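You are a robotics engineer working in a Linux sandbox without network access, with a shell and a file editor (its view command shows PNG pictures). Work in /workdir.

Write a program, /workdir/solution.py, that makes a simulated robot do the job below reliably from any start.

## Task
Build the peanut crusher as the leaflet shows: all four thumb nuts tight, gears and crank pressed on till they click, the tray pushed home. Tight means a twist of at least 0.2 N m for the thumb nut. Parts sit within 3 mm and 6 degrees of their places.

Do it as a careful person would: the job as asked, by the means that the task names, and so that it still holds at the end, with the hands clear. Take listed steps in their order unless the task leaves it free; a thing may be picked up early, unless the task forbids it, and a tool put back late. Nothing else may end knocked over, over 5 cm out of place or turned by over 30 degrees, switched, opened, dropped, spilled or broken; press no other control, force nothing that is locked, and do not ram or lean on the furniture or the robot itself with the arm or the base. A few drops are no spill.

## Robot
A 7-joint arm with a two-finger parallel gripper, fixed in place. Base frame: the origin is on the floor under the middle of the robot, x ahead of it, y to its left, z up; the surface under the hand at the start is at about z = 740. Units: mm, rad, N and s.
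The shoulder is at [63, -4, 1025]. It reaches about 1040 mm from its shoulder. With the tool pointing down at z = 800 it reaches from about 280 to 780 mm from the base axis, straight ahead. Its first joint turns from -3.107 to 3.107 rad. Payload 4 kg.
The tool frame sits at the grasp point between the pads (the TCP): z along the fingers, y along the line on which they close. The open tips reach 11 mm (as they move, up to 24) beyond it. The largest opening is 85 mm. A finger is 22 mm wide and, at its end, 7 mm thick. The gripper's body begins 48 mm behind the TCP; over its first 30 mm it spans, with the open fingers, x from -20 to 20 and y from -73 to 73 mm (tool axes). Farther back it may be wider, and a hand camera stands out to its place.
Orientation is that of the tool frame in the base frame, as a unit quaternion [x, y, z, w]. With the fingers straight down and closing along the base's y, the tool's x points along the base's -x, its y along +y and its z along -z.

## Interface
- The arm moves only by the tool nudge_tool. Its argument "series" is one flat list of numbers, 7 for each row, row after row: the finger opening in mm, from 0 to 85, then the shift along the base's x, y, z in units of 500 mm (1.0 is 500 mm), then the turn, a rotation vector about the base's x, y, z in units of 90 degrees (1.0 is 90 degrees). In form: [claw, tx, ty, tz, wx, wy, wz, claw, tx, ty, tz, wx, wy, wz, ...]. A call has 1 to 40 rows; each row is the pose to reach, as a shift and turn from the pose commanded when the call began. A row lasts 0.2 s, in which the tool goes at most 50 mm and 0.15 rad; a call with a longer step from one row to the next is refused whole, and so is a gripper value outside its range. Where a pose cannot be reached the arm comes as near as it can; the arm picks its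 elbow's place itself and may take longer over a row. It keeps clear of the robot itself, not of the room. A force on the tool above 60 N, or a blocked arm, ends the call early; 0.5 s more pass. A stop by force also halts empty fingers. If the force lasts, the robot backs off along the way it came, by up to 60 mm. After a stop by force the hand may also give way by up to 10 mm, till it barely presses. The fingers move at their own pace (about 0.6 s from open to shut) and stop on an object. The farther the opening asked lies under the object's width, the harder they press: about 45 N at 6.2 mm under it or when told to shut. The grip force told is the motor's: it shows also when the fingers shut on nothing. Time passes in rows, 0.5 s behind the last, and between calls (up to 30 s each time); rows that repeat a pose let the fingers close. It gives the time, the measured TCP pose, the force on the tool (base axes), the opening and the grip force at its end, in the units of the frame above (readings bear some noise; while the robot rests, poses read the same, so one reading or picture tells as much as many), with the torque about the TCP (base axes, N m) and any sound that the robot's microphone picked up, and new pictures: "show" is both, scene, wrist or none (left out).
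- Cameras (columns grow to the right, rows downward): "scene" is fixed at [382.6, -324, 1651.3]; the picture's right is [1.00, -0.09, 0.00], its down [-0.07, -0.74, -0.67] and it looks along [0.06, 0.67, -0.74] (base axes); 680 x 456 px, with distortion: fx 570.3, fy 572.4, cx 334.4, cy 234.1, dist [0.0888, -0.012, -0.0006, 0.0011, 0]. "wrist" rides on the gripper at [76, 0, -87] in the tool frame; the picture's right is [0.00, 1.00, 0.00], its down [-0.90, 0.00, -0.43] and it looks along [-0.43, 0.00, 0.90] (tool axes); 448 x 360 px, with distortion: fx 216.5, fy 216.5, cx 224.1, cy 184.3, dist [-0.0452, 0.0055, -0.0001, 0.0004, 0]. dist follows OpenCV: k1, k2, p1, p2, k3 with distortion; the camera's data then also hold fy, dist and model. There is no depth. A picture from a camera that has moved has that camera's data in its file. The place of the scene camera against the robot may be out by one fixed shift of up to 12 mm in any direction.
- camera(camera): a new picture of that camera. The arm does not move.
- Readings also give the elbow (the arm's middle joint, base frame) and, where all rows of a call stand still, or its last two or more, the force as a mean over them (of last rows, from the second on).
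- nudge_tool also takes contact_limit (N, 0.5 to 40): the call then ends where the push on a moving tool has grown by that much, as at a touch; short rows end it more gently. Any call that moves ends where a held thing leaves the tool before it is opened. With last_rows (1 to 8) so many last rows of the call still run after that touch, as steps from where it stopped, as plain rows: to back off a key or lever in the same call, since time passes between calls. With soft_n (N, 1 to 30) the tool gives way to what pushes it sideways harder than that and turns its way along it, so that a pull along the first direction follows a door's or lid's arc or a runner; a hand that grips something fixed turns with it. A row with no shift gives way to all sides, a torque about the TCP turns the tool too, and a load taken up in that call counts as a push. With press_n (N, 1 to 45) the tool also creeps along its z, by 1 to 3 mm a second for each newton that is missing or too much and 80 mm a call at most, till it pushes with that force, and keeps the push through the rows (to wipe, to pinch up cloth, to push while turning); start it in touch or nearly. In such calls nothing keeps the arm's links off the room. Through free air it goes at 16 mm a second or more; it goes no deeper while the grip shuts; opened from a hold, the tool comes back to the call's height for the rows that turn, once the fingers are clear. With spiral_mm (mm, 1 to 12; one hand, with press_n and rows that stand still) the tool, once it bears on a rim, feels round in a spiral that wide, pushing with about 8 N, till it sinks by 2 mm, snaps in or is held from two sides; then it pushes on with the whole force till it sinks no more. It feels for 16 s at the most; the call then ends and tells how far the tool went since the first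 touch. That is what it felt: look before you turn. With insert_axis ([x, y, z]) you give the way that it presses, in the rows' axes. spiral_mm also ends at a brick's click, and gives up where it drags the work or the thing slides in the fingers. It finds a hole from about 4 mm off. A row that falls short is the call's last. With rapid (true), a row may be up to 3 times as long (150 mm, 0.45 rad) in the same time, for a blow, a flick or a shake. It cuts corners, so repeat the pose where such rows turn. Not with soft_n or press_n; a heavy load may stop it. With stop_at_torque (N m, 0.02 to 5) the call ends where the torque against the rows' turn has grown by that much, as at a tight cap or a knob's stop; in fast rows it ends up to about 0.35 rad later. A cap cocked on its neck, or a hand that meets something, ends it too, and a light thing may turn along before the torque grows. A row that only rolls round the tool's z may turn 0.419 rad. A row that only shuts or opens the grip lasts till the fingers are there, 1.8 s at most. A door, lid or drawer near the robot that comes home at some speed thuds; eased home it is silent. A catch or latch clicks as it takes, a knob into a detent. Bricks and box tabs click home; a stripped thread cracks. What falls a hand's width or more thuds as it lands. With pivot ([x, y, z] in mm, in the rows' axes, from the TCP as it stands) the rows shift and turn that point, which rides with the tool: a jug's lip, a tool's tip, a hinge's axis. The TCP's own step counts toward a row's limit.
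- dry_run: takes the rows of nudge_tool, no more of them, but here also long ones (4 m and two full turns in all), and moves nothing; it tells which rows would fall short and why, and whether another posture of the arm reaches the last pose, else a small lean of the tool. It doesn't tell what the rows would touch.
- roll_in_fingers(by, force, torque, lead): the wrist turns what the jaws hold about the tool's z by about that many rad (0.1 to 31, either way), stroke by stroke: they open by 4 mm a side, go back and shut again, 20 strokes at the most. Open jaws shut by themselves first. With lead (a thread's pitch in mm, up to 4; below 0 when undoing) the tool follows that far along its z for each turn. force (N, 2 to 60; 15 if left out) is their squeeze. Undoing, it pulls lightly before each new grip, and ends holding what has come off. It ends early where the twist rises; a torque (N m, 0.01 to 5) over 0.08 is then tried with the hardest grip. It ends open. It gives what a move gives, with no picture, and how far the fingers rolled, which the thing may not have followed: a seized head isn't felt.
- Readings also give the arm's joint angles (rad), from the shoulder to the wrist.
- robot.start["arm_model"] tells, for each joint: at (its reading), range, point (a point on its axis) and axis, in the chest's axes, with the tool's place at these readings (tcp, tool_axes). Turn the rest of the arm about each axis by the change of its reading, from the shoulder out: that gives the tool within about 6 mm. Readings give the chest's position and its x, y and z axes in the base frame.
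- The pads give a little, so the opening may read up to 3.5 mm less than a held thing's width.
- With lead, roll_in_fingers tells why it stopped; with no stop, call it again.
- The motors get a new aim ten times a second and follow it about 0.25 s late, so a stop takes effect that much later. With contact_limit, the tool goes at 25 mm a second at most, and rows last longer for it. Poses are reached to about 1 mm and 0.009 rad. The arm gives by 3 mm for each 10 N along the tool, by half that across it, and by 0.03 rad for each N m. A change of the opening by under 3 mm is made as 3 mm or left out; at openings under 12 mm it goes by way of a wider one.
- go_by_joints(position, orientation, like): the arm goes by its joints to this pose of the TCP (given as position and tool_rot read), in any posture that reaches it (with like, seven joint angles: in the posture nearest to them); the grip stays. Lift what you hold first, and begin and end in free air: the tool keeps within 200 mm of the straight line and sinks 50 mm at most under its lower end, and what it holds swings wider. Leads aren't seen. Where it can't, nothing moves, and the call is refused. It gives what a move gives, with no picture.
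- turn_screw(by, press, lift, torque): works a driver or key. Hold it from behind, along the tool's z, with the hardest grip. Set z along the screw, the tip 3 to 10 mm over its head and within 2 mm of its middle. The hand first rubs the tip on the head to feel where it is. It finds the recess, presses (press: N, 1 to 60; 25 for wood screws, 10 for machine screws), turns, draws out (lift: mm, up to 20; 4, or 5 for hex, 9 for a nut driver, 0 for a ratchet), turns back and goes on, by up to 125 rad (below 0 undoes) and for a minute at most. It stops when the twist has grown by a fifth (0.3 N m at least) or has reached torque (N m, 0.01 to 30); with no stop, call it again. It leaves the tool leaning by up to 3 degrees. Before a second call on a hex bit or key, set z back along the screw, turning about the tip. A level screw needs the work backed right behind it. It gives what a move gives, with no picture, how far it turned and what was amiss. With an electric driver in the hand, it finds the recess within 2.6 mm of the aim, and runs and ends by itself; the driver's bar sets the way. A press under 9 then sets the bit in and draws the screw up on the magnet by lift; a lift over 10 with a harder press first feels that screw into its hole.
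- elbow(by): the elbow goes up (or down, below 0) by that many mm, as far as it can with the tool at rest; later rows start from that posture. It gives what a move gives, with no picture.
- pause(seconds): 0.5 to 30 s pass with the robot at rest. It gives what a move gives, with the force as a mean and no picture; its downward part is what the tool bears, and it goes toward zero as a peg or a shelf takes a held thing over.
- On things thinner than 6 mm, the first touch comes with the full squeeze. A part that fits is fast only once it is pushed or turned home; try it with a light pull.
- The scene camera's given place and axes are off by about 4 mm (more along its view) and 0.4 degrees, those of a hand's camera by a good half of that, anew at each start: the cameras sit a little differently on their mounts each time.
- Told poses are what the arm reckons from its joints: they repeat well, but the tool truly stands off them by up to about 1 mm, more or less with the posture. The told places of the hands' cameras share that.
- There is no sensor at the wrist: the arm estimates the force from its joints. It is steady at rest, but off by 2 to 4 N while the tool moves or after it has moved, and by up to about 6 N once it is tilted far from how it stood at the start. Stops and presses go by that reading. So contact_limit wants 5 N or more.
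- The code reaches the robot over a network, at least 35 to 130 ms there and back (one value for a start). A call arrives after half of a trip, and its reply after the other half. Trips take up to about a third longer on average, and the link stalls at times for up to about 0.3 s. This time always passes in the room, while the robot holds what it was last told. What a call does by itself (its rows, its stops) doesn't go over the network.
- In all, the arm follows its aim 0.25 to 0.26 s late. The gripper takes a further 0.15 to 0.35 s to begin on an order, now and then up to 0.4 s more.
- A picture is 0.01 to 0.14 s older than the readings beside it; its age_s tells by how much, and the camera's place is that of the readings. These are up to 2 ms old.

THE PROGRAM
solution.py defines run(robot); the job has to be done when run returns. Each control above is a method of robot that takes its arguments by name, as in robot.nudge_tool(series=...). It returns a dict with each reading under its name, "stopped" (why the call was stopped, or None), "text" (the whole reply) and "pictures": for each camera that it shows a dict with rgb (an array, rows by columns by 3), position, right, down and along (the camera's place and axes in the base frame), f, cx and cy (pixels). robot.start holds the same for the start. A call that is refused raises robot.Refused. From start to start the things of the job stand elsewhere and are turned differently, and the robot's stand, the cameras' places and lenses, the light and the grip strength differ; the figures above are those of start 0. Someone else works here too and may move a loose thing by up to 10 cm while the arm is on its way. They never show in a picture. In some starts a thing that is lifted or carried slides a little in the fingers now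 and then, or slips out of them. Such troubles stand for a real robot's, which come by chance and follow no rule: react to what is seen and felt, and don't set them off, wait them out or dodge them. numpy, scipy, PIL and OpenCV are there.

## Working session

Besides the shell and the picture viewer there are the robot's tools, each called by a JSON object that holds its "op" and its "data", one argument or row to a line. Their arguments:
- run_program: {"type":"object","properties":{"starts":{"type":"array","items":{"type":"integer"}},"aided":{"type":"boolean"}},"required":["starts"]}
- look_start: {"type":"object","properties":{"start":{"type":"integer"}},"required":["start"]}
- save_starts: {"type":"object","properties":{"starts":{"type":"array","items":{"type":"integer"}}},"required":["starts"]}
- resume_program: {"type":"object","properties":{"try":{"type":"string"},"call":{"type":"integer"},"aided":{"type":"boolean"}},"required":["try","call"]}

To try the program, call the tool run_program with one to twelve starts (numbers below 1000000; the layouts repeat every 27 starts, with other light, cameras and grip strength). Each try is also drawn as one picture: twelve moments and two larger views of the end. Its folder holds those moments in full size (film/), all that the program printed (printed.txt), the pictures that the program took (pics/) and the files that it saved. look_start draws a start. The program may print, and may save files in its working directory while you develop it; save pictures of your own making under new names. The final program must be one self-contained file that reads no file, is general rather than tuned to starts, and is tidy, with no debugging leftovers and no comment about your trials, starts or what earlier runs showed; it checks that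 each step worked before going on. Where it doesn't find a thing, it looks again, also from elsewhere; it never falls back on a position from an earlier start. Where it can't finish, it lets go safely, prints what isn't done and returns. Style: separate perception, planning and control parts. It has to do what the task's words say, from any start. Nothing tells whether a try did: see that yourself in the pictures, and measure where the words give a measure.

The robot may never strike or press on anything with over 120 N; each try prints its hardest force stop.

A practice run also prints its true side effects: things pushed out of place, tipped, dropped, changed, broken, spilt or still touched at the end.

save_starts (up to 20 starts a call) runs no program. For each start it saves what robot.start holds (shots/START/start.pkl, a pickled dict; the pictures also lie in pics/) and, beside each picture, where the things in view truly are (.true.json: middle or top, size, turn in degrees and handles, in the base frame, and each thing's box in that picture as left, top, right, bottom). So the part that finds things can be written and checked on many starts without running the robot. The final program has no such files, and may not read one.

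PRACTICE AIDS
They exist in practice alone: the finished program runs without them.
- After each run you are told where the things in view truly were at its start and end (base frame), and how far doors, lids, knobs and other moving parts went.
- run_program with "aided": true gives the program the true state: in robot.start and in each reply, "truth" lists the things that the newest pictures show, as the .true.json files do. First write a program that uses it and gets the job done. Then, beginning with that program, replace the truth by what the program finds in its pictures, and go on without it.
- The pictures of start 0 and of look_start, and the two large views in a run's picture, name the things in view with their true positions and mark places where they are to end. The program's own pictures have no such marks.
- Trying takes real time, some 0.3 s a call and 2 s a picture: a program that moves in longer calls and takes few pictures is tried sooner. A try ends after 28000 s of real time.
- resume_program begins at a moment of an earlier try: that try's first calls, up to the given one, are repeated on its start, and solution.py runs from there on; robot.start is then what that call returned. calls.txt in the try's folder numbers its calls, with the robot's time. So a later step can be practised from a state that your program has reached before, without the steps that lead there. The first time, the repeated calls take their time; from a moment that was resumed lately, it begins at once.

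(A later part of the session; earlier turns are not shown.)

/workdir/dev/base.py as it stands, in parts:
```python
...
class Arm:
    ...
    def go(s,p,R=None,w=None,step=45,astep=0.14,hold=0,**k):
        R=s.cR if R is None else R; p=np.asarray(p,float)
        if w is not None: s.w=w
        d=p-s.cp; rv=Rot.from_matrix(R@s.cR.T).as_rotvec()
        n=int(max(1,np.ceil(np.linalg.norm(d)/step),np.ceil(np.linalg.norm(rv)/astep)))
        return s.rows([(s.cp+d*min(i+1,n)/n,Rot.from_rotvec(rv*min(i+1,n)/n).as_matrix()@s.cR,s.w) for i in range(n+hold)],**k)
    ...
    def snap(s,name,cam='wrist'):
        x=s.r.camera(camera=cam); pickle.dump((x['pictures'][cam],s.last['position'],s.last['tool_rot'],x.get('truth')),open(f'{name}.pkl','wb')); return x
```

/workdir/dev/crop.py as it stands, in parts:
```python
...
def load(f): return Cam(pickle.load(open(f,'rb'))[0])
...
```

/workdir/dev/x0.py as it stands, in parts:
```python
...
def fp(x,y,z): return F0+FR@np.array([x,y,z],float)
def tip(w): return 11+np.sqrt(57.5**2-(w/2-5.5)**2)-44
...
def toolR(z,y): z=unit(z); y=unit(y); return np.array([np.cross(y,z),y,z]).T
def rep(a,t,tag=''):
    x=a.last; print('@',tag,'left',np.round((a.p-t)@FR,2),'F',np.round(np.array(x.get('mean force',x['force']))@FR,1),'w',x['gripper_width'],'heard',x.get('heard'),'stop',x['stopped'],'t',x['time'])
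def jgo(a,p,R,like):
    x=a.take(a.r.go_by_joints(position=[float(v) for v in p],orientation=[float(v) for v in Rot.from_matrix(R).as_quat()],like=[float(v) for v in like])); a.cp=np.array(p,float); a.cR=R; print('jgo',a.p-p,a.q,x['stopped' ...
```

```bash
cd /workdir; cat dev/e10.py; echo ------; cat dev/e11.py; echo -----; cat runs/017*/log.txt; echo ----; cat runs/018*/log.txt
```

```text
def run(robot):
    import contextlib
    global F0
    F0=np.array([643.6,84.9,740])
    with open('log.txt','w') as f, contextlib.redirect_stdout(f):
        a=Arm(robot); X,Y,Z=FR.T; rise(a,950)
        for k,(xy,sx,sy) in enumerate((((294,443),-1,-1),((306,387),1,-1),((330,477),-1,1))):
            pick(a,xy,besth(0,xy),24,4,f'nut{k+1}',sq=8)
            t=fp(sx*50.5,sy*48,131+4+tip(24)); carry(a,t,besth(FY+np.pi/2,t)); a.go(t+[0,0,10],hold=1); a.snap(f'nut{k+1}_hover')
            x=a.go(t+[0,0,-10],step=3,contact_limit=6); rep(a,t,'touch')
            for i in range(4):
                x=a.take(robot.roll_in_fingers(by=31,lead=1.1,torque=0.3)); a.sync(); rep(a,t,(x['fingers rolled'],x['strokes']))
                if x['stopped']: break
            a.snap(f'nut{k+1}_done'); a.w=36; rise(a,950)
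        xy=(506,189); pick(a,xy,besth(0,xy),30,2,'white',sq=14); w=a.last['gripper_width']; rise(a,950)
        ang=60; tx=np.cos(np.radians(ang))*Z+np.sin(np.radians(ang))*Y; R=toolR(-X,np.cross(-X,tx))
        t=fp(65+2+tip(w),-18.7,101); h=t+X*45
        x=a.take(robot.go_by_joints(position=list(h+[0,0,70]),orientation=list(Rot.from_matrix(R).as_quat()),like=[-.6,.8,0,2.3,-1.7,1.6,0])); txt(x); a.cp=h+[0,0,70]; a.cR=R
        a.go(h,R,hold=1); a.snap('white_hover'); a.snap('white_sc','scene')
        a.go(t+X*14,hold=2); a.go(t,step=4,hold=2); rep(a,t)
        for d in(-3,-5,-7,0): a.go(t+X*d,hold=4); rep(a,t,d)
        a.snap('white_on')
------
def run(robot):
    import contextlib
    global F0
    F0=np.array([643.6,84.9,740])
    with open('log.txt','w') as f, contextlib.redirect_stdout(f):
        a=Arm(robot); X,Y,Z=FR.T; a.w=16; w=28.1; RH=a.cR.copy(); qh=a.q.copy()
        t=fp(65+2+tip(w),-18.7,101); a.cp=t.copy()
        a.go(t-X*7,hold=3); a.go(t-X*3,hold=1); a.go(t-X*3,w=36,hold=3); a.go(t+X*45,hold=1); a.go(a.cp+Z*70)
        th=np.radians(40); z=-X*np.cos(th)-Z*np.sin(th); R=toolR(z,np.cross(z,Z)); 
        t=fp(76.7,-18.7,101+14)-z*tip(5)-R[:,0]*0+R[:,0]*2
        jgo(a,t-z*60,R,[-.3,.6,0,2.2,-1,.8,1]); a.go(t-z*15,w=0,hold=4); a.snap('pre'); a.snap('pre_sc','scene')
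        for d in (0,4,8,10,12,14,16,18,20,22,24):
            a.go(t+z*d,step=4,hold=4); rep(a,t,d)
            if a.last.get('heard') or a.last['stopped']: break
        a.snap('pushed'); a.go(a.p-z*40,hold=1); a.snap('after')
-----
go [565.6  49.  841. ] err [-4.5 -4.1  0.2] rot [ 0.001  0.002 -0.   ] None  F [-13.4, -6.2, 3.2] w 28.1 45.4 t 1019.6 q [-0.55   1.309 -0.042  2.203 -1.939  1.669  2.45 ]
go [562.4  46.5 841. ] err [-1.4 -1.6  0.2] rot [0.    0.001 0.001] None  F [-5.1, -1.8, 1.6] w 28.1 45.6 t 1020.6 q [-0.55   1.309 -0.042  2.204 -1.939  1.67   2.454]
go [562.4  46.5 841. ] err [-1.5 -1.8  0.2] rot [-0.001  0.    -0.001] None  F [-0.7, -0.2, 0.7] w 35.9 0.0 t 1022.7 q [-0.55   1.309 -0.042  2.204 -1.939  1.672  2.456]
go [524.2  17.4 841. ] err [0.2 0.3 0. ] rot [0. 0. 0.] None  F [-0.1, 0.0, -1.2] w 35.9 0.2 t 1023.9 q [-0.634  1.326  0.035  2.248 -1.81   1.717  2.505]
go [524.2  17.4 911. ] err [0.1 0.1 0.8] rot [-0.002  0.001 -0.001] None  F [1.3, -0.1, -0.9] w 35.9 0.0 t 1024.8 q [-0.635  1.114  0.038  2.356 -1.815  1.686  2.403]
jgo [ 0.34474631 -0.05172948  0.49783924] [0.307 0.644 0.314 1.29  0.058 1.583 0.623] None None
go [497.6  -2.8 993.6] err [-0.6 -0.2  0.1] rot [-0.001 -0.003 -0.001] None  F [-0.9, 1.1, 2.9] w 85.0 0.1 t 1032.4 q [0.311 0.625 0.316 1.26  0.068 1.63  0.623]
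go [497.6  -2.8 963.6] err [-0.6 -0.4 -0.3] rot [-0.003 -0.002 -0.   ] None  F [-1.0, -1.0, 1.8] w 85.0 0.2 t 1033.1 q [0.309 0.653 0.309 1.314 0.063 1.553 0.609]
go [497.6  -2.8 958.6] err [-0.4  0.  -0.2] rot [-0.001 -0.003 -0.001] None  F [-3.0, 0.0, 2.6] w 85.0 0.0 t 1034.3 q [0.309 0.656 0.307 1.323 0.063 1.538 0.607]
go [497.6  -2.8 978.6] err [0.3 0.2 0.8] rot [-0.002 -0.005  0.   ] None  F [-0.7, 0.0, 0.7] w 85.0 0.1 t 1035.1 q [0.307 0.637 0.307 1.286 0.068 1.592 0.614]
go [ 5.007e+02 -4.000e-01  9.636e+02] err [0.6 0.  0.2] rot [-0.003 -0.002 -0.   ] None  F [-2.1, -0.2, 1.8] w 85.0 0.1 t 1035.8 q [0.307 0.661 0.302 1.295 0.063 1.562 0.606]
go [ 5.007e+02 -4.000e-01  9.586e+02] err [ 0.2 -0.1 -0.1] rot [-0.003 -0.003 -0.   ] None  F [-2.2, 1.8, 0.7] w 85.0 0.1 t 1037.0 q [0.307 0.665 0.3   1.306 0.063 1.548 0.604]
go [ 5.007e+02 -4.000e-01  9.786e+02] err [-0.3 -0.4  0.2] rot [-0.002 -0.005  0.   ] None  F [-2.2, 2.0, 1.8] w 85.0 0.0 t 1037.8 q [0.305 0.642 0.302 1.274 0.068 1.597 0.609]
go [517.5 144.8 963.6] err [0.4 0.1 0.1] rot [-0.002  0.005 -0.002] None  F [-1.7, -0.6, 1.5] w 85.0 0.0 t 1040.7 q [ 0.372  0.665  0.531  1.344 -0.621  1.555 -0.689]
go [517.5 144.8 958.6] err [0.5 0.  0.3] rot [-0.002  0.003  0.002] None  F [-3.8, 0.7, 3.8] w 85.0 0.1 t 1041.8 q [ 0.37   0.67   0.527  1.353 -0.621  1.543 -0.681]
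go [ 517.5  144.8 1008.6] err [-0.   0.3  0.4] rot [-0.001 -0.     0.002] None  F [-3.0, 0.1, 0.7] w 85.0 0.0 t 1043.0 q [ 0.367  0.621  0.531  1.262 -0.6    1.653 -0.744]
jgo [ 0.50562505  0.45469836 -0.2       ] [-0.634  1.122  0.038  2.354 -1.815  1.693  2.405] None None
go [524.2  17.4 841. ] err [-0.3  0.3  0.1] rot [0.003 0.004 0.002] None  F [-1.0, 0.4, -1.6] w 12.5 0.1 t 1054.3 q [-0.63   1.326  0.04   2.248 -1.808  1.721  2.498]
go [549.1  36.5 841. ] err [0.2 0.3 0.1] rot [0.002 0.002 0.003] None  F [1.0, 0.0, -0.5] w 12.5 0.0 t 1055.3 q [-0.571  1.316 -0.012  2.218 -1.899  1.693  2.464]
go [567.4  50.4 841. ] err [-4.9 -5.  -0.1] rot [ 0.006  0.003 -0.002] None  F [-14.4, -7.7, 1.4] w 12.9 1.7 t 1057.6 q [-0.541  1.311 -0.038  2.201 -1.946  1.677  2.445]
@ -20 left [-13.04   0.98  -0.1 ] F [16.3 -2.8  1.5] w 12.9 heard None stop None t 1057.6
go [583.4  62.5 841. ] err [-4.4 -3.9 -0.4] rot [ 0.003  0.006 -0.002] None  F [-13.8, -4.1, -0.2] w 12.9 1.0 t 1059.8 q [-0.504  1.304 -0.07   2.176 -2.004  1.653  2.423]
@ -40 left [-34.17   0.47  -0.4 ] F [14.5 -4.7  0.5] w 12.9 heard None stop None t 1059.8
go [599.3  74.6 841. ] err [-4.2 -3.3 -0.3] rot [ 0.003  0.006 -0.002] None  F [-11.3, -5.1, 0.8] w 12.9 0.2 t 1061.9 q [-0.468  1.297 -0.098  2.149 -2.054  1.627  2.4  ]
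@ -60 left [-54.67   0.13  -0.3 ] F [12.3 -2.7  0.6] w 12.9 heard None stop None t 1061.9
go [615.2  86.8 841. ] err [-6.6 -4.7 -0.7] rot [ 0.004  0.007 -0.003] None  F [-17.4, -7.3, 0.4] w 13.3 2.2 t 1064.0 q [-0.438  1.293 -0.122  2.124 -2.1    1.606  2.379]
@ -80 left [-71.95  -0.28  -0.7 ] F [18.3 -4.7  0.3] w 13.3 heard None stop None t 1064.0
go [631.1  98.9 841. ] err [-5.7 -5.  -0.7] rot [ 0.004  0.007 -0.003] None  F [-15.7, -6.0, 2.1] w 13.3 2.9 t 1066.2 q [-0.414  1.29  -0.157  2.089 -2.142  1.567  2.363]
@ -100 left [-92.47   0.51  -0.7 ] F [16.1 -4.7  2.2] w 13.3 heard None stop None t 1066.2
go [647. 111. 841.] err [-5.2 -4.1 -0.5] rot [ 0.004  0.008 -0.006] None  F [-13.0, -7.5, -0.6] w 13.3 3.8 t 1068.5 q [-0.38   1.286 -0.18   2.053 -2.187  1.536  2.34 ]
@ -120 left [-1.1339e+02  1.1000e-01 -5.0000e-01] F [15.1 -2.2 -0.3] w 13.3 heard None stop None t 1068.5
go [662.9 123.1 841. ] err [-12.4 -19.4   1.6] rot [ 0.001  0.002 -0.03 ] None snap F [-38.5, -27.7, 8.3] w 12.9 10.0 t 1070.7 q [-0.372  1.283 -0.187  2.042 -2.222  1.532  2.34 ]
@ -140 left [-118.37    7.93    1.6 ] F [48.1 -1.3  8.6] w 12.9 heard snap stop None t 1070.7
go [618.7  79.5 842.6] err [0.2 0.8 0.7] rot [-0.002  0.003  0.   ] stopped in row 3: the held thing left the tool; the commanded pose is now the measured one  F [-1.0, 0.8, -1.5] w 10.5 0.1 t 1071.6 q [-0.436  1.279 -0.126  2.098 -2.103  1.583  2.354]
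   TEXT time: 1071.6 | position: [618.9, 80.3, 843.3] | tool_rot: [0.694, -0.139, 0.466, -0.531] | force: [-1.0, 0.8, -1.5] | moment: [-0.14, 0.1, -0.18] | gripper_width: 10.5 | grasp_force: 0.1 | joint angles: [-0.436, 1.279, -0.126, 2.098, -2.103, 1.583, 2.354] | elbow: [423.1, -174.9, 1147.1] | joints allow a turn about the tool's z of: [6.283, -1.047] | chest position: [-0.1, 0.2, 1024.7] | chest axes: [[1.0, 0.0001, 0.0], [-0.0001, 1.0, 0.0], [0.0, 0.0, 1.0]] | stopped in row 3: the held thing left the tool; the commanded pose is now the measured one
----
go [565.6  49.  841. ] err [-4.6 -4.   0.2] rot [0.    0.001 0.001] None  F [-10.7, -4.9, 2.7] w 28.1 45.4 t 1019.6 q [-0.55   1.309 -0.042  2.203 -1.941  1.669  2.452]
go [562.4  46.5 841. ] err [-1.5 -1.6  0.2] rot [0.    0.001 0.001] None  F [-3.3, -1.0, 1.3] w 28.1 45.6 t 1020.6 q [-0.55   1.309 -0.042  2.204 -1.939  1.67   2.454]
go [562.4  46.5 841. ] err [-1.6 -1.7  0.2] rot [-0.001  0.    -0.001] None  F [0.8, 0.8, 1.5] w 35.9 0.0 t 1022.7 q [-0.55   1.309 -0.042  2.204 -1.939  1.672  2.456]
go [524.2  17.4 841. ] err [-0.2 -0.4  0.3] rot [-0.     0.001 -0.002] None  F [0.3, -0.1, -0.9] w 35.9 0.2 t 1023.9 q [-0.635  1.326  0.037  2.25  -1.808  1.717  2.505]
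go [524.2  17.4 911. ] err [-0.4  0.6  0. ] rot [-0.002  0.001 -0.001] None  F [1.2, -0.3, -1.2] w 35.9 0.0 t 1024.8 q [-0.634  1.117  0.038  2.358 -1.815  1.688  2.407]
jgo [-0.13396475 -0.08535508  0.20269749] [-1.225  0.833 -1.175  2.286 -0.23  -0.075  1.307] None None
go [548.3  35.8 881.9] err [-0.6  0.1 -0.5] rot [ 0.002 -0.001  0.001] None  F [0.4, 1.3, 2.5] w 0.0 37.0 t 1032.1 q [-1.072  0.916 -1.091  2.253 -0.222 -0.183  1.307]
go [557.4  42.7 872.2] err [ 0.5 -0.  -0.1] rot [ 0.    -0.002  0.   ] None  F [0.5, 1.2, 0.4] w 0.0 37.2 t 1034.4 q [-1.025  0.942 -1.068  2.236 -0.218 -0.211  1.306]
@ 0 left [-0.38  0.34 -0.13] F [-0.8 -0.6  0.4] w 0.0 heard None stop None t 1034.4
go [559.8  44.6 869.7] err [-0.8 -1.4  3. ] rot [ 0.001 -0.006  0.002] None  F [-2.4, -3.2, 7.8] w 0.0 36.5 t 1035.9 q [-1.021  0.944 -1.068  2.234 -0.216 -0.218  1.306]
@ 4 left [-1.56  0.6   0.47] F [3.9 1.  7.6] w 0.0 heard None stop None t 1035.9
go [562.3  46.5 867.1] err [-3.1 -3.3  5.5] rot [-0.002 -0.004  0.001] None  F [-8.4, -7.2, 13.0] w 0.0 35.7 t 1037.5 q [-1.018  0.942 -1.066  2.234 -0.218 -0.216  1.304]
@ 8 left [-1.71  0.73  0.37] F [11.1  0.6 13.1] w 0.0 heard None stop None t 1037.5
go [563.5  47.4 865.8] err [-4.3 -4.2  6.7] rot [-0.002 -0.006 -0.002] None  F [-11.2, -9.4, 17.9] w 0.0 35.9 t 1039.0 q [-1.018  0.944 -1.065  2.236 -0.216 -0.222  1.304]
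@ 10 left [-1.71  0.73  0.27] F [14.6  0.6 17.9] w 0.0 heard None stop None t 1039.0
go [564.7  48.3 864.5] err [-5.3 -5.1  8. ] rot [-0.002 -0.006 -0.002] None  F [-15.2, -11.5, 21.3] w 0.0 35.3 t 1040.6 q [-1.016  0.942 -1.065  2.232 -0.216 -0.218  1.302]
@ 12 left [-1.87  0.85  0.27] F [19.1 -0.1 21.3] w 0.0 heard None stop None t 1040.6
go [565.9  49.2 863.2] err [-6.4 -6.1  9.3] rot [-0.004 -0.005 -0.002] None  F [-17.6, -13.5, 24.1] w 0.0 36.1 t 1042.1 q [-1.014  0.941 -1.063  2.234 -0.216 -0.22   1.3  ]
@ 14 left [-1.89  0.99  0.27] F [21.9 -0.3 24.1] w 0.0 heard None stop None t 1042.1
go [567.1  50.2 861.9] err [-7.5 -7.1 10.6] rot [-0.005 -0.005 -0.001] None  F [-19.7, -14.7, 26.7] w 0.0 36.0 t 1043.7 q [-1.014  0.941 -1.063  2.232 -0.216 -0.22   1.3  ]
@ 16 left [-1.97  1.05  0.27] F [24.6 -0.3 26.7] w 0.0 heard None stop None t 1043.7
go [568.4  51.1 860.7] err [-8.7 -8.  11.8] rot [-0.004 -0.005 -0.002] None  F [-24.2, -17.9, 32.1] w 0.0 35.9 t 1045.2 q [-1.012  0.941 -1.061  2.232 -0.216 -0.22   1.3  ]
@ 18 left [-2.05  1.11  0.27] F [30.1 -0.5 32.2] w 0.0 heard None stop None t 1045.2
go [569.6  52.  859.4] err [-9.9 -8.9 13.1] rot [-0.005 -0.005 -0.001] None  F [-26.6, -19.1, 34.9] w 0.0 35.5 t 1046.8 q [-1.012  0.941 -1.061  2.232 -0.216 -0.22   1.3  ]
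@ 20 left [-2.05  1.11  0.27] F [32.7 -1.  34.9] w 0.0 heard None stop None t 1046.8
go [570.8  53.  858.1] err [-10.9 -10.   14.3] rot [-0.005 -0.005 -0.001] None  F [-28.7, -20.1, 37.6] w 0.0 35.6 t 1048.3 q [-1.012  0.942 -1.061  2.231 -0.215 -0.22   1.3  ]
@ 22 left [-2.15  1.31  0.17] F [35.1 -1.4 37.7] w 0.0 heard None stop None t 1048.3
go [572.   53.9 856.8] err [-12.  -10.9  15.6] rot [-0.006 -0.008 -0.002] None  F [-33.2, -23.3, 43.2] w 0.0 35.9 t 1049.9 q [-1.011  0.941 -1.059  2.232 -0.215 -0.222  1.3  ]
@ 24 left [-2.23  1.37  0.17] F [40.5 -1.6 43. ] w 0.0 heard None stop None t 1049.9
go [535.6  24.4 898.1] err [-0.2  0.5  0.3] rot [ 0.    -0.002  0.   ] None  F [1.4, 0.0, 1.3] w 0.0 36.5 t 1051.1 q [-1.145  0.867 -1.129  2.265 -0.202 -0.12   1.278]
```

```bash
cd /workdir; cat dev/e9.py; ls runs/017_start114 runs/017_start114/film; cat runs/017_start114/printed.txt | head -40; cat dev/e8.py; cat runs/016*/log.txt | grep '^@'; cat runs/015*/log.txt | grep '^@'
```

```text
def run(robot):
    import contextlib
    global F0
    F0=np.array([643.3,85.1,740])
    with open('log.txt','w') as f, contextlib.redirect_stdout(f):
        a=Arm(robot); X,Y,Z=FR.T; a.w=16; w=28.1; R0=a.cR.copy()
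        t=fp(65+2+tip(w),-18.7,101)
        a.go(t+X*14,hold=2); a.go(t,step=4,hold=2); rep(a,t)
        a.go(t-X*7,hold=8); rep(a,t,'push')
        for an in(.25,-.25,0):
            a.go(a.cp,Rot.from_rotvec(X*an).as_matrix()@R0,astep=.04,hold=3); rep(a,t,an)
        for d,dz in ((-7,-3),(-8,-5),(-9,-6),(-10,-7),(-11,-8),(-12,-9),(-13,-9),(-14,-9)):
            a.go(t+X*d+Z*dz,hold=3); rep(a,t,(d,dz))
            if a.last.get('heard') or a.last['stopped']: break
        a.snap('pressed'); a.go(t,hold=3); rep(a,t); a.sync()
        for d in (2,4):
            a.go(t+X*d,hold=3); rep(a,t,d)
        a.snap('pulled')
runs/017_start114:
after.pkl
calls.txt
film
film.png
log.txt
pics
printed.txt
pushed.pkl
solution.py
top0.pkl
top1.pkl
top2.pkl

runs/017_start114/film:
00_1018s.png
01_1018s.png
02_1018s.png
03_1071s.png
04_1071s.png
05_1071s.png
06_1071s.png
07_1071s.png
08_1071s.png
09_1072s.png
10_1072s.png
11_1072s.png
def toolR(z,y): z=unit(z); y=unit(y); return np.array([np.cross(y,z),y,z]).T
def run(robot):
    import contextlib
    global F0
    F0=np.array([643.3,85.1,740])
    with open('log.txt','w') as f, contextlib.redirect_stdout(f):
        a=Arm(robot); rise(a,950)
        X,Y,Z=FR.T
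        for name,xy,w,sy,ang in(('white',(506,189),30,-1,30),('blue',(609,-79),46,1,60)):
            print('==',name)
            pick(a,xy,besth(0,xy),w,2,name,sq=14); print('width',a.last['gripper_width']); w=a.last['gripper_width']
            rise(a,930)
            # camera side (tool x) leans from straight up by ang toward the back
            tx=np.cos(np.radians(ang))*Z+np.sin(np.radians(ang))*Y; R=toolR(-X,np.cross(-X,tx))
            t=fp(65+2+tip(w),sy*18.7,101); h=t+X*45
            a.turn_to([h[0],h[1],930],np.radians(20)); x=a.go(h+[0,0,70],R); a.go(h,R,hold=1); a.snap(name+'_hover'); a.snap(name+'_sc','scene')
            x=a.go(t-X*6,step=4,contact_limit=6); txt(x); print('left',(a.p-t)@FR); a.snap(name+'_touch')
            x=a.go(a.cp,hold=3,press_n=10,spiral_mm=3); txt(x); a.sync(); print('left',(a.p-t)@FR); a.snap(name+'_p10')
            for F in(14,18,24):
                x=a.go(a.cp,hold=12,press_n=F); txt(x); a.sync(); print('left',(a.p-t)@FR)
                if 'click' in x['text']: break
            a.snap(name+'_on')
            a.go(a.p,w=w+8,hold=3); a.go(a.cp+X*50,step=15,hold=1); a.snap(name+'_done'); a.go(a.cp+[0,0,70]); a.go([h[0],h[1],950],down(np.radians(20)))
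@ 0 left [-0.31  0.2   0.2 ] F [-0.5 -0.2 -0.2] w 12.9 heard None stop None t 1026.0
@ -6 left [-0.76  0.92 -0.1 ] F [13.5 -3.5  0.3] w 12.9 heard None stop None t 1028.0
@ -9.5 left [-0.94  1.18 -0.2 ] F [21.6 -4.2  1.5] w 13.3 heard None stop None t 1029.9
@ grip left [-8.11 -0.14  0.2 ] F [-1.5  0.1 -0.4] w 28.1 heard None stop None t 1035.9
@ ('pull', -6) left [-5.87  0.16  0.  ] F [-0.1 -1.  -0.7] w 28.1 heard None stop None t 1037.2
@ ('pull', -4) left [-4.11  0.33  0.3 ] F [ 0.2 -0.4  0.3] w 28.1 heard None stop None t 1038.6
@ ('pull', -2) left [-2.23 -0.35  0.3 ] F [ 0.1 -0.3 -0.5] w 28.1 heard None stop None t 1039.9
@ again left [-8.01  0.16  0.2 ] F [ 1.9 -0.5 -0.6] w 28.1 heard None stop None t 1041.3
@ (0, 0) left [ 0.03 -0.18 -0.1 ] F [ 1.   1.9 -0.5] w 12.9 heard None stop None t 1047.5
@ (0, 4) left [ 0.06  0.68 -2.5 ] F [-1.6 -1.   2.6] w 13.3 heard None stop None t 1049.2
@ (-4, 7) left [-0.46  1.32 -2.8 ] F [ 9.3 -3.8  8.4] w 14.0 heard None stop None t 1051.0
@ (-8, 10) left [-0.62  1.44 -2.3 ] F [18.6 -6.6 15. ] w 12.1 heard None stop None t 1052.7
@ (-10, 12) left [-0.72  1.64 -2.6 ] F [24.4 -9.  18.7] w 12.5 heard None stop None t 1054.4
@ (-12, 13) left [-0.78  1.56 -2.7 ] F [29.6 -9.5 19.6] w 12.5 heard None stop None t 1056.2
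@ (-14, 14) left [-4.97  2.49 -2.9 ] F [25.4 -8.4 20.9] w 12.5 heard None stop None t 1057.9
@ (-16, 15) left [-5.05  2.56 -3.2 ] F [30.6 -9.9 22.8] w 12.9 heard None stop None t 1059.7
@ (-18, 16) left [-5.13  2.62 -3.4 ] F [ 36.  -10.4  25. ] w 13.3 heard None stop None t 1061.4
@ (-20, 17) left [-10.12   4.15  -3.5 ] F [25.2 -6.2 24.1] w 12.9 heard None stop None t 1063.2
@ off left [-6.83 -0.11  0.1 ] F [-0.  -1.2 -0.9] w 13.3 heard None stop None t 1065.1
@ grip left [-16.45  -0.2    0.6 ] F [ 0.8 -0.8  0.2] w 28.1 heard None stop None t 1071.0
@ ('pull', -6) left [-14.17   0.32   0.3 ] F [ 0.7 -1.4 -1. ] w 28.1 heard None stop None t 1072.4
@ ('pull', -4) left [-12.51  -0.31  -0.1 ] F [-1.6 -0.5  0.2] w 28.1 heard None stop None t 1073.7
@ ('pull', -2) left [-10.25  -0.15   0.  ] F [-1.1  1.5 -1.8] w 28.1 heard None stop None t 1075.1
@ again left [-16.51   0.22   0.1 ] F [ 2.1 -1.5 -0.1] w 28.1 heard None stop None t 1076.4
@  left [-0.84  0.4   0.5 ] F [ 5.6 -1.7  2. ] w 28.1 heard None stop None t 1019.4
@  left [-2.88  0.2   0.6 ] F [-1.  -1.  -1.1] w 35.9 heard None stop None t 1021.4
@ 0 left [-0.03  0.24 -0.1 ] F [-1.2 -0.1 -0.3] w 12.9 heard None stop None t 1025.7
@ -2 left [-0.47  0.32 -0.2 ] F [ 3.1 -0.7  1. ] w 12.9 heard None stop None t 1027.2
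@ -4 left [-0.58  0.66 -0.3 ] F [ 6.6 -1.7  1.7] w 12.9 heard None stop None t 1028.8
@ -6 left [-0.68  0.86 -0.4 ] F [11.8 -2.3  2.4] w 12.9 heard None stop None t 1030.3
@ -8 left [-0.84  0.98 -0.4 ] F [16.8 -2.7  3.1] w 13.3 heard None stop None t 1031.9
@ -10 left [-1.    1.11 -0.4 ] F [21.7 -3.3  3.8] w 13.3 heard None stop None t 1033.4
@ -12 left [-5.12  0.98 -0.2 ] F [14.9 -4.6  3.4] w 13.3 heard None stop None t 1035.0
@ -14 left [-5.14  1.12 -0.3 ] F [18.9 -5.6  3.7] w 13.3 heard None stop None t 1036.5
@ back left [ 2.6  -0.22 -0.1 ] F [-0.  -0.8 -0. ] w 12.9 heard None stop None t 1037.9
@ ('jab', 10) left [ 2.88 -0.18 -0.1 ] F [ 1.5 -1.2 -0.1] w 12.9 heard None stop None t 1039.2
@ touch left [-0.23  0.68  0.3 ] F [-0.6 -0.  -0.2] w 12.9 heard None stop stopped in row 4: the force on the tool changed by as much as was asked; the commanded pose now lies on the row's line, as far along as the tool got t 1040.6
@ back left [ 2.5  -0.02  0.  ] F [-0.2 -1.5  1.5] w 12.9 heard None stop None t 1042.0
@ ('jab', 14) left [ 2.14  0.   -0.4 ] F [-1.7 -2.4 -0.4] w 12.9 heard None stop None t 1043.3
@ touch left [-7.08  0.11 -0.3 ] F [-0.4 -1.1 -0.1] w 12.9 heard None stop stopped in row 5: the force on the tool changed by as much as was asked; the commanded pose now lies on the row's line, as far along as the tool got t 1044.9
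@ back left [ 2.81 -1.26 -0.1 ] F [-1.5  0.1 -1.3] w 12.9 heard None stop None t 1046.2
@ ('jab', 18) left [ 2.59 -1.22  0.  ] F [-1.5 -1.  -0.1] w 12.9 heard None stop None t 1047.6
@ touch left [-10.98  -0.56  -0.2 ] F [ 0.7 -1.4  0.6] w 12.9 heard None stop stopped in row 7: the force on the tool changed by as much as was asked; the commanded pose now lies on the row's line, as far along as the tool got t 1049.5
```

View /workdir/runs/017_start114/film.png

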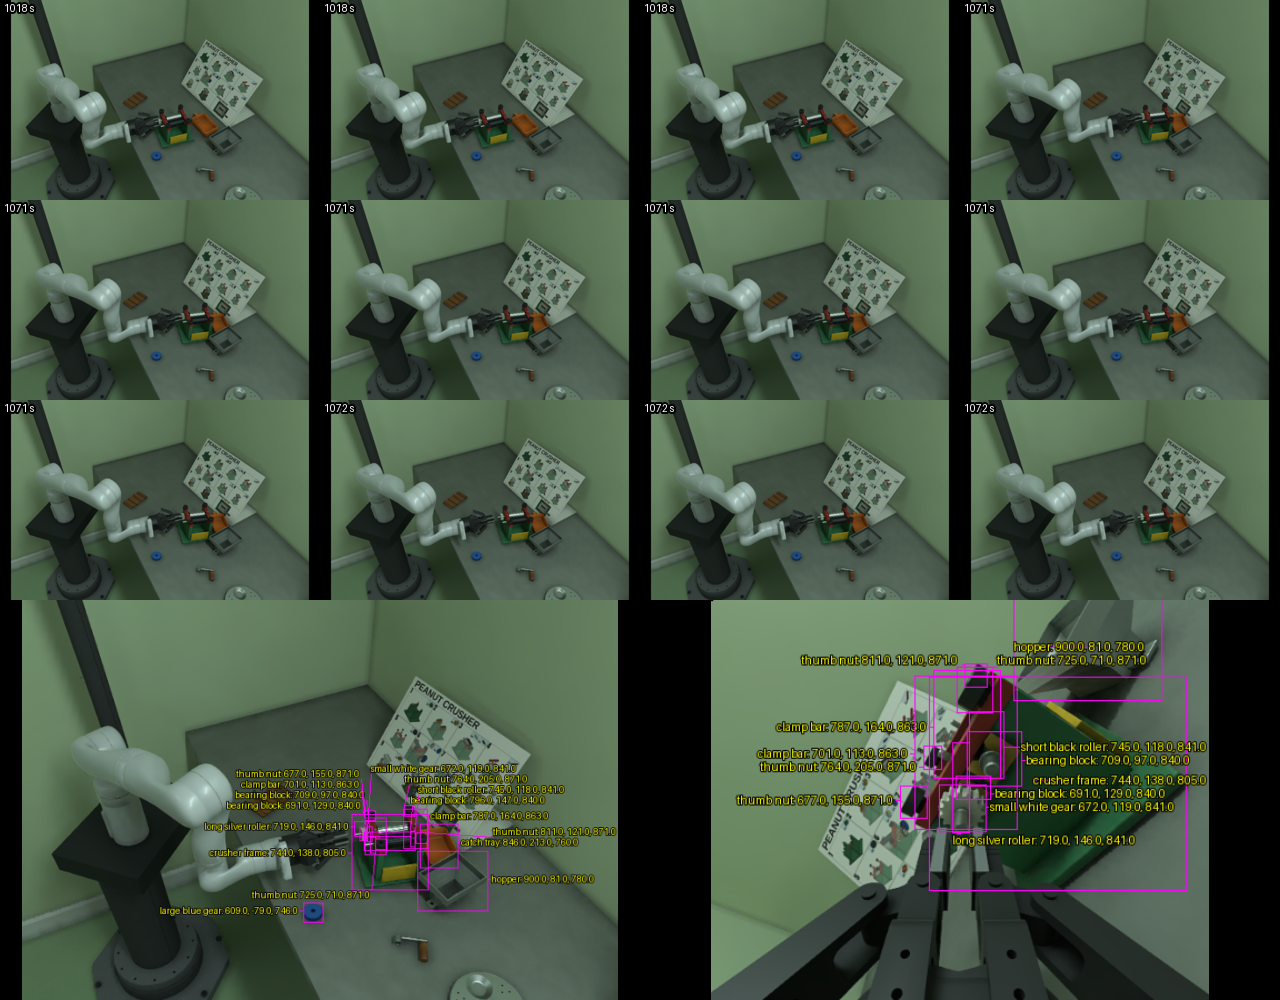

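```bash
cd /workdir; sed -n '/^def run/,$p' runs/017_start114/solution.py
```

```text
def run(robot):
    import contextlib
    global F0
    F0=np.array([643.6,84.9,740])
    with open('log.txt','w') as f, contextlib.redirect_stdout(f):
        a=Arm(robot); X,Y,Z=FR.T; a.w=16; w=28.1; RH=a.cR.copy(); qh=a.q.copy()
        t=fp(65+2+tip(w),-18.7,101); a.cp=t.copy()
        a.go(t-X*7,hold=3); a.go(t-X*3,hold=1); a.go(t-X*3,w=36,hold=3); a.go(t+X*45,hold=1); a.go(a.cp+Z*70); ph=a.cp.copy()
        for k,(h,dx) in enumerate(((FY+np.pi,64),(FY+np.pi,60),(FY+np.pi/2,64))):
            R=down(h,0.43); p=fp(dx,-18.7,101+140)-R@CAM_P
            if k==0: jgo(a,p+Z*40,R,[0,.6,0,1.5,0,1,.5])
            a.w=85; a.go(a.cp+Z*20); a.go(p+Z*30,R); a.go(p+Z*25,R,hold=2); a.snap(f'top{k}')
        a.go(a.cp+Z*50); jgo(a,ph,RH,qh); a.go(ph-Z*70,w=13,hold=3)
        t=fp(77+tip(13),-18.7,101); a.go(t+X*3,hold=1)
        for d in range(-20,-260,-20):
            a.go(t+X*d,step=4,hold=3); rep(a,t,d)
            if a.last.get('heard') or a.last['stopped'] or np.linalg.norm(a.last['force'])>45: break
        a.snap('pushed','scene'); a.go(a.p+X*40,hold=1); a.snap('after')
```

```bash
cd /workdir/dev; cat > e12.py <<'EOF'
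def run(robot):
    import contextlib
    global F0
    F0=np.array([643.6,84.9,740])
    with open('log.txt','w') as f, contextlib.redirect_stdout(f):
        a=Arm(robot); X,Y,Z=FR.T; a.w=16; w=28.1; RH=a.cR.copy(); qh=a.q.copy()
        t=fp(65+2+tip(w),-18.7,101); a.cp=t.copy()
        a.go(t-X*7,hold=3); a.go(t-X*3,hold=1); a.go(t-X*3,w=36,hold=3); a.go(t+X*45,hold=1); a.go(t+X*45,w=14,hold=3)
        t=fp(77+tip(14),-18.7,101); a.go(t+X*3,hold=1)
        for d in list(range(-20,-121,-20))+list(np.arange(-122,-150,-1.5)):
            a.go(t+X*d+Y*(0 if d>-121 else min(6,(-121-d)*.5)),step=4,hold=3); rep(a,t,d); print('@   M',a.last['moment'],a.last['grasp_force'])
            if a.last.get('heard') or a.last['stopped'] or np.linalg.norm(a.last['force'])>55: break
        a.snap('pushed','scene'); a.snap('pushedw'); a.go(a.p+X*40,hold=1); a.snap('after')
EOF
cat base.py x0.py e12.py > ../solution.py
```

```text
(no output)
```

{"op": "resume_program", "data": {
  "try": "014_start114",
  "call": 231,
  "aided": true
}}

```text
start 114: the program ran to its end; ended at 1042 s after 16 calls; force stops 0; side effects: none; picture: runs/019_start114/film.png
truly, at the start (base frame, mm): crusher frame middle [643.0, 85.0, 805.0], turned -143.0 degrees; bearing block middle [306.0, 148.0, 752.0], turned 97.0 degrees; bearing block middle [387.0, 401.0, 752.0], turned 0.0 degrees; bearing block middle [442.0, 118.0, 752.0], turned -80.0 degrees; bearing block middle [209.0, 310.0, 752.0], turned -105.0 degrees; long silver roller middle [364.0, 207.0, 765.0], turned -113.0 degrees; short black roller middle [384.0, 276.0, 765.0], turned -113.0 degrees; clamp bar middle [512.0, 291.0, 751.0], turned -140.0 degrees; clamp bar middle [409.0, 554.0, 751.0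], turned -112.0 degrees; hopper middle [900.0, 81.0, 780.0], turned -127.0 degrees; catch tray middle [773.0, 186.0, 760.0], turned -129.0 degrees; thumb nut middle [476.0, 411.0, 747.0], turned -62.0 degrees; thumb nut middle [294.0, 443.0, 747.0], turned -123.0 degrees; thumb nut middle [306.0, 387.0, 747.0], turned -63.0 degrees; thumb nut middle [330.0, 477.0, 747.0], turned 1.0 degrees; small white gear middle [506.0, 189.0, 746.0], turned -166.0 degrees
truly, at the end (base frame, mm): crusher frame middle [736.0, 140.0, 805.0], turned -153.0 degrees; bearing block middle [773.0, 180.0, 840.0], turned 28.0 degrees; bearing block middle [789.0, 146.0, 840.0], turned -153.0 degrees; bearing block middle [683.0, 133.0, 840.0], turned -153.0 degrees; bearing block middle [700.0, 101.0, 840.0], turned -153.0 degrees; long silver roller middle [712.0, 148.0, 841.0], turned 118.0 degrees; short black roller middle [736.0, 120.0, 841.0], turned -63.0 degrees; clamp bar middle [781.0, 164.0, 863.0], turned -153.0 degrees; clamp bar middle [692.0, 117.0, 863.0], turned -152.0 degrees; hopper middle [900.0, 81.0, 780.0], turned -127.0 degrees; catch tray middle [842.0, 211.0, 760.0], turned -153.0 degrees; thumb nut middle [714.0, 74.0, 871.0], turned 164.0 degrees; thumb nut middle [759.0, 205.0, 871.0], turned 157.0 degrees; thumb nut middle [670.0, 160.0, 871.0], turned -139.0 degrees; thumb nut middle [803.0, 120.0, 871.0], turned -84.0 degrees; small white gear middle [664.0, 123.0, 841.0], turned 118.0 degrees
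```

```bash
cd /workdir; grep '^@' runs/019*/log.txt
```

```text
@ -20 left [-13.07   0.76   0.  ] F [16.4 -3.2 -0.1] w 14.4 heard None stop None t 1028.9
@   M [0.04, 0.03, -0.12] 2.0
@ -40 left [-33.44   0.43  -0.5 ] F [16.1 -3.7  2.8] w 14.4 heard None stop None t 1031.0
@   M [-0.34, 0.5, -0.17] 2.7
@ -60 left [-52.7    0.39  -0.5 ] F [15.5 -2.4 -0.3] w 14.4 heard None stop None t 1033.2
@   M [-0.26, 0.08, -0.12] 1.3
@ -80 left [-71.64   0.62  -0.6 ] F [19.1 -4.3  0.6] w 14.4 heard None stop None t 1035.3
@   M [-0.29, 0.01, -0.27] 2.0
@ -100 left [-93.12   0.14  -0.7 ] F [15.1 -3.9 -0.3] w 14.4 heard None stop None t 1037.5
@   M [-0.17, 0.08, -0.26] 1.6
@ -120 left [-112.8     0.54   -0.9 ] F [18.2 -4.8  2.4] w 15.2 heard snap stop None t 1040.4
@   M [-0.31, 0.42, -0.42] 12.2
```

```bash
cd /workdir; cat > dev/t1.py <<'EOF'
import pickle,glob,numpy as np
for f in sorted(glob.glob('runs/01[1-9]_start114/*.pkl')):
    d=pickle.load(open(f,'rb')); T=d[3]
    if not T: continue
    D={}
    for t in T: D.setdefault(t['name'],[]).append(t)
    if 'small white gear' in D and 'long silver roller' in D and 'crusher frame' in D:
        k='middle' if 'middle' in D['small white gear'][0] else None
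        g=np.array(D['small white gear'][0]['middle']); r=np.array(D['long silver roller'][0]['middle']); fr=D['crusher frame'][0]
        if g[2]>830:
            a=np.radians(fr.get('turn',fr.get('turned',0))); X=np.array([np.cos(a),np.sin(a),0])
            print(f,g,r,np.linalg.norm(g-r).round(1),((r-fr['middle'])@X).round(1),D['small white gear'][0].get('size'))
print(T[0])
EOF
python3 dev/t1.py
```

```text
Traceback (most recent call last):
  File "/workdir/dev/t1.py", line 9, in <module>
    g=np.array(D['small white gear'][0]['middle']); r=np.array(D['long silver roller'][0]['middle']); fr=D['crusher frame'][0]
               ~~~~~~~~~~~~~~~~~~~~~~~~^^^^^^^^^^
KeyError: 'middle'
```

```bash
cd /workdir; python3 - <<'EOF'
import pickle
d=pickle.load(open('runs/019_start114/after.pkl','rb')); print(d[3][:2])
EOF
cat dev/lay.py
```

```text
[{'name': 'crusher frame', 'centre': [736.0, 140.0, 805.0], 'size': [170.0, 150.0, 131.0], 'yaw': -153.0, 'tilt': 0, 'foot_top_z': [740.0, 871.0]}, {'name': 'bearing block', 'centre': [789.0, 146.0, 840.0], 'size': [21.0, 30.0, 24.0], 'yaw': -153.0, 'tilt': 0, 'foot_top_z': [828.0, 852.0]}]
import json,numpy as np,os,pickle
def things(s):
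    out=[]
    for k in (s%27,s%27+27):
        for f in ('scene','wrist'):
            p=f'/workdir/shots/{k}/pics/000_{f}.true.json'
            if os.path.exists(p):
                for t in json.load(open(p))['things']:
                    if not any(o['name']==t['name'] and o['centre']==t['centre'] for o in out): out.append(t)
    return out
if __name__=='__main__':
  import collections
  R=collections.defaultdict(list)
  for s in range(27):
    T=things(s); f=[t for t in T if t['name']=='crusher frame'][0]; c=np.array(f['centre'][:2])-[60,0]; az=np.degrees(np.arctan2(c[1],c[0]))
    P=np.array([t['centre'][:2] for t in T])-[60,0]; A=np.degrees(np.arctan2(P[:,1],P[:,0])); r=np.hypot(*P.T)
    print(s,len(T),'frame r %d az %d rel %d'%(np.hypot(*c),az,(f['yaw']-az+180)%360-180),'az %d..%d r %d..%d'%(A.min(),A.max(),r.min(),r.max()),[(t['name'].split()[-1],int(x)) for t,x in zip(T,r) if x>725])
```

```bash
cd /workdir; sed -i "s/\['middle'\]/['centre']/g; s/fr.get('turn',fr.get('turned',0))/fr['yaw']/" dev/t1.py; python3 dev/t1.py
```

```text
runs/011_start114/blue_done.pkl [599.  65. 841.] [642. 100. 841.] 55.4 15.2 [29.0, 29.0, 12.0]
runs/011_start114/blue_held.pkl [588.  61. 841.] [633.  95. 841.] 56.4 15.4 [29.0, 29.0, 12.0]
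runs/011_start114/blue_hover.pkl [588.  61. 841.] [633.  95. 841.] 56.4 15.4 [29.0, 29.0, 12.0]
runs/011_start114/blue_on.pkl [598.  65. 841.] [642. 100. 841.] 56.2 15.2 [29.0, 29.0, 12.0]
runs/011_start114/blue_p10.pkl [587.  65. 841.] [632.  98. 841.] 55.8 15.3 [29.0, 29.0, 12.0]
runs/011_start114/blue_pre.pkl [588.  61. 841.] [633.  95. 841.] 56.4 15.4 [29.0, 29.0, 12.0]
runs/011_start114/blue_sc.pkl [588.  61. 841.] [633.  95. 841.] 56.4 15.4 [29.0, 29.0, 12.0]
runs/011_start114/blue_touch.pkl [589.  61. 841.] [633.  95. 841.] 55.6 15.4 [29.0, 29.0, 12.0]
runs/011_start114/white_done.pkl [588.  61. 841.] [633.  95. 841.] 56.4 15.4 [29.0, 29.0, 12.0]
runs/011_start114/white_hover.pkl [539.  30. 841.] [620.  89. 841.] 100.2 16.2 [29.0, 29.0, 12.0]
runs/011_start114/white_on.pkl [589.  61. 844.] [633.  95. 843.] 55.6 15.4 [29.0, 29.0, 12.0]
runs/011_start114/white_p10.pkl [576.  55. 844.] [621.  89. 843.] 56.4 15.4 [29.0, 29.0, 12.0]
runs/011_start114/white_sc.pkl [539.  30. 841.] [620.  89. 841.] 100.2 16.2 [29.0, 29.0, 12.0]
runs/011_start114/white_touch.pkl [575.  57. 841.] [620.  90. 841.] 55.8 15.6 [29.0, 29.0, 12.0]
runs/012_start114/pressed.pkl [576.  56. 841.] [621.  90. 841.] 56.4 14.8 [29.0, 29.0, 12.0]
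runs/012_start114/pulled.pkl [571.  53. 841.] [620.  90. 841.] 61.4 15.6 [29.0, 29.0, 12.0]
runs/013_start114/pressed.pkl [578.  58. 841.] [623.  91. 841.] 55.8 15.7 [29.0, 29.0, 12.0]
runs/013_start114/pulled.pkl [567.  49. 841.] [621.  90. 841.] 67.8 17.9 [29.0, 29.0, 12.0]
runs/014_start114/white_hover.pkl [537.  28. 840.] [620.  89. 841.] 103.0 16.2 [29.0, 29.0, 12.0]
runs/014_start114/white_on.pkl [574.  56. 841.] [620.  90. 841.] 57.2 15.6 [29.0, 29.0, 12.0]
runs/014_start114/white_sc.pkl [537.  28. 840.] [620.  89. 841.] 103.0 16.2 [29.0, 29.0, 12.0]
runs/015_start114/after.pkl [594.  70. 841.] [639. 103. 841.] 55.8 15.4 [29.0, 29.0, 12.0]
runs/015_start114/free.pkl [576.  56. 841.] [621.  90. 841.] 56.4 14.8 [29.0, 29.0, 12.0]
runs/015_start114/pushed.pkl [580.  59. 841.] [624.  92. 841.] 55.0 15.7 [29.0, 29.0, 12.0]
runs/016_start114/after.pkl [585.  60. 841.] [630.  94. 841.] 56.4 14.8 [29.0, 29.0, 12.0]
runs/016_start114/pushed.pkl [586.  59. 841.] [630.  93. 842.] 55.6 15.4 [29.0, 29.0, 12.0]
runs/017_start114/after.pkl [672. 119. 841.] [719. 146. 841.] 54.2 17.7 [29.0, 29.0, 12.0]
runs/017_start114/pushed.pkl [676. 121. 843.] [723. 148. 843.] 54.2 14.1 [29.0, 29.0, 12.0]
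runs/017_start114/top0.pkl [576.  56. 841.] [621.  90. 841.] 56.4 14.8 [29.0, 29.0, 12.0]
runs/017_start114/top1.pkl [576.  56. 841.] [621.  90. 841.] 56.4 14.8 [29.0, 29.0, 12.0]
runs/017_start114/top2.pkl [576.  56. 841.] [621.  90. 841.] 56.4 14.8 [29.0, 29.0, 12.0]
runs/018_start114/after.pkl [577.  56. 841.] [621.  90. 841.] 55.6 14.8 [29.0, 29.0, 12.0]
runs/018_start114/pre.pkl [576.  56. 841.] [621.  90. 841.] 56.4 14.8 [29.0, 29.0, 12.0]
runs/018_start114/pre_sc.pkl [576.  56. 841.] [621.  90. 841.] 56.4 14.8 [29.0, 29.0, 12.0]
runs/018_start114/pushed.pkl [577.  56. 841.] [621.  90. 841.] 55.6 14.8 [29.0, 29.0, 12.0]
runs/019_start114/after.pkl [664. 123. 841.] [712. 148. 841.] 54.1 17.8 [29.0, 29.0, 12.0]
runs/019_start114/pushed.pkl [667. 124. 841.] [715. 149. 841.] 54.1 15.5 [29.0, 29.0, 12.0]
runs/019_start114/pushedw.pkl [667. 124. 841.] [715. 149. 841.] 54.1 15.5 [29.0, 29.0, 12.0]
{'name': 'crusher frame', 'centre': [737.0, 140.0, 805.0], 'size': [170.0, 150.0, 131.0], 'yaw': -153.0, 'tilt': 0, 'foot_top_z': [740.0, 871.0]}
```

```bash
cd /workdir
cd dev; cat > e13.py <<'EOF'
def run(robot):
    import contextlib
    global F0
    F0=np.array([643.6,84.9,740])
    with open('log.txt','w') as f, contextlib.redirect_stdout(f):
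        a=Arm(robot); X,Y,Z=FR.T; a.w=16; w=28.1; RH=a.cR.copy(); qh=a.q.copy()
        t=fp(65+2+tip(w),-18.7,101); a.cp=t.copy()
        a.go(t-X*7,hold=3); a.go(t-X*3,hold=1); a.go(t-X*3,w=36,hold=3); a.go(t+X*45,hold=1); a.go(a.cp+Z*70)
        def pose(phi,ro,y=-18.7,xo=77.3):
            z=-X*np.sin(phi)-Z*np.cos(phi); u=X*np.cos(phi)-Z*np.sin(phi)
            A=fp(xo,y,101+ro); w=(A-fp(42.5,y,124))@u
            R=toolR(z,u)
            if R[:,0]@Y<0: R=toolR(z,-u)
            return A-u*w/2-z*tip(w),R,w
        t,R,w=pose(np.radians(14),8.5)
        jgo(a,t-R[:,2]*70,R,[0.1,.6,0,1.5,0,1,-1]); a.go(t-R[:,2]*30,w=w+9,hold=3); a.snap('pre')
        a.go(t,step=10,hold=3); rep(a,t,('down',w))
        def chk(tag):
            rep(a,t,tag); print('@   M',np.round(np.array(a.last['moment'])@FR,2),a.last['grasp_force']); return a.last.get('heard')
        for ww in (w-3,w-6,w-14):
            a.go(t,w=ww,hold=5)
            if chk(ww): break
        else:
            for d in (.02,.04,.06):
                a.go(t,Rot.from_rotvec(Y*d).as_matrix()@R,hold=4)
                if chk(d): break
        a.snap('sq'); a.snap('sq_sc','scene')
        a.go(t,R,w=w+9,hold=4); a.go(t-R[:,2]*50,hold=1); a.snap('after')
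EOF
cat base.py x0.py e13.py > ../solution.py
```

```text
(no output)
```

{"op": "resume_program", "data": {
  "try": "014_start114",
  "call": 231,
  "aided": true
}}

```text
start 114: the program ran to its end; ended at 1057 s after 20 calls; force stops 0; side effects: none; picture: runs/020_start114/film.png
truly, at the start (base frame, mm): crusher frame middle [643.0, 85.0, 805.0], turned -143.0 degrees; bearing block middle [306.0, 148.0, 752.0], turned 97.0 degrees; bearing block middle [387.0, 401.0, 752.0], turned 0.0 degrees; bearing block middle [442.0, 118.0, 752.0], turned -80.0 degrees; bearing block middle [209.0, 310.0, 752.0], turned -105.0 degrees; long silver roller middle [364.0, 207.0, 765.0], turned -113.0 degrees; short black roller middle [384.0, 276.0, 765.0], turned -113.0 degrees; clamp bar middle [512.0, 291.0, 751.0], turned -140.0 degrees; clamp bar middle [409.0, 554.0, 751.0], turned -112.0 degrees; hopper middle [900.0, 81.0, 780.0], turned -127.0 degrees; catch tray middle [773.0, 186.0, 760.0], turned -129.0 degrees; thumb nut middle [476.0, 411.0, 747.0], turned -62.0 degrees; thumb nut middle [294.0, 443.0, 747.0], turned -123.0 degrees; thumb nut middle [306.0, 387.0, 747.0], turned -63.0 degrees; thumb nut middle [330.0, 477.0, 747.0], turned 1.0 degrees; small white gear middle [506.0, 189.0, 746.0], turned -166.0 degrees
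truly, at the end (base frame, mm): crusher frame middle [644.0, 84.0, 805.0], turned -143.0 degrees; bearing block middle [673.0, 130.0, 840.0], turned 37.0 degrees; bearing block middle [694.0, 100.0, 840.0], turned -143.0 degrees; bearing block middle [592.0, 69.0, 840.0], turned -143.0 degrees; bearing block middle [615.0, 39.0, 840.0], turned -143.0 degrees; long silver roller middle [621.0, 90.0, 841.0], turned 127.0 degrees; short black roller middle [649.0, 65.0, 841.0], turned -52.0 degrees; clamp bar middle [683.0, 115.0, 863.0], turned -143.0 degrees; clamp bar middle [604.0, 54.0, 863.0], turned -142.0 degrees; hopper middle [900.0, 81.0, 780.0], turned -127.0 degrees; catch tray middle [773.0, 186.0, 760.0], turned -129.0 degrees; thumb nut middle [633.0, 16.0, 871.0], turned 174.0 degrees; thumb nut middle [655.0, 153.0, 871.0], turned 167.0 degrees; thumb nut middle [575.0, 92.0, 871.0], turned -129.0 degrees; thumb nut middle [713.0, 76.0, 871.0], turned -74.0 degrees; small white gear middle [576.0, 56.0, 841.0], turned 127.0 degrees
```

```bash
cd /workdir; grep -E '^@|jgo|TEXT' runs/020*/log.txt; sed -i 's/01\[1-9\]/02[0-9]/' dev/t1.py; python3 dev/t1.py | head -20
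```

```text
jgo [-0.06970548  0.24009012 -0.52600601] [-0.035  0.44  -0.065  1.672 -0.155  0.838 -0.848] None None
@ ('down', np.float64(37.27415876059984)) left [ 0.36 -0.25  0.39] F [ 1.2 -2.2 -0.7] w 46.8 heard None stop None t 1038.1
@ 34.27415876059984 left [-1.01 -0.08  1.29] F [-0.4 -0.5  2.3] w 35.9 heard None stop None t 1040.2
@   M [ 0.14 -0.05 -0.02] 7.9
@ 31.27415876059984 left [-0.95  0.    1.29] F [-1.1  0.3  3.6] w 35.5 heard None stop None t 1042.6
@   M [ 0.1  -0.1  -0.01] 17.9
@ 23.27415876059984 left [-1.31  0.02  1.69] F [-1.5 -0.4  3.3] w 35.1 heard None stop None t 1049.1
@   M [ 0.28 -0.42  0.02] 41.1
@ 0.02 left [-1.09 -0.02  1.39] F [-2.   0.8  3.9] w 35.1 heard None stop None t 1050.7
@   M [ 0.08 -0.47  0.17] 41.4
@ 0.04 left [-0.72 -0.18  1.39] F [-2.8 -0.9  3.9] w 35.1 heard None stop None t 1052.2
@   M [ 0.42 -0.72  0.09] 41.3
@ 0.06 left [-0.23 -0.05  1.49] F [-2.3  0.5  4.7] w 35.1 heard None stop None t 1053.8
@   M [ 0.02 -0.88  0.18] 41.6
runs/020_start114/after.pkl [576.  56. 841.] [621.  90. 841.] 56.4 14.8 [29.0, 29.0, 12.0]
runs/020_start114/pre.pkl [576.  56. 841.] [621.  90. 841.] 56.4 14.8 [29.0, 29.0, 12.0]
runs/020_start114/sq.pkl [576.  56. 841.] [621.  90. 841.] 56.4 14.8 [29.0, 29.0, 12.0]
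runs/020_start114/sq_sc.pkl [576.  56. 841.] [621.  90. 841.] 56.4 14.8 [29.0, 29.0, 12.0]
{'name': 'crusher frame', 'centre': [644.0, 84.0, 805.0], 'size': [170.0, 150.0, 131.0], 'yaw': -143.0, 'tilt': 0, 'foot_top_z': [740.0, 871.0]}
```

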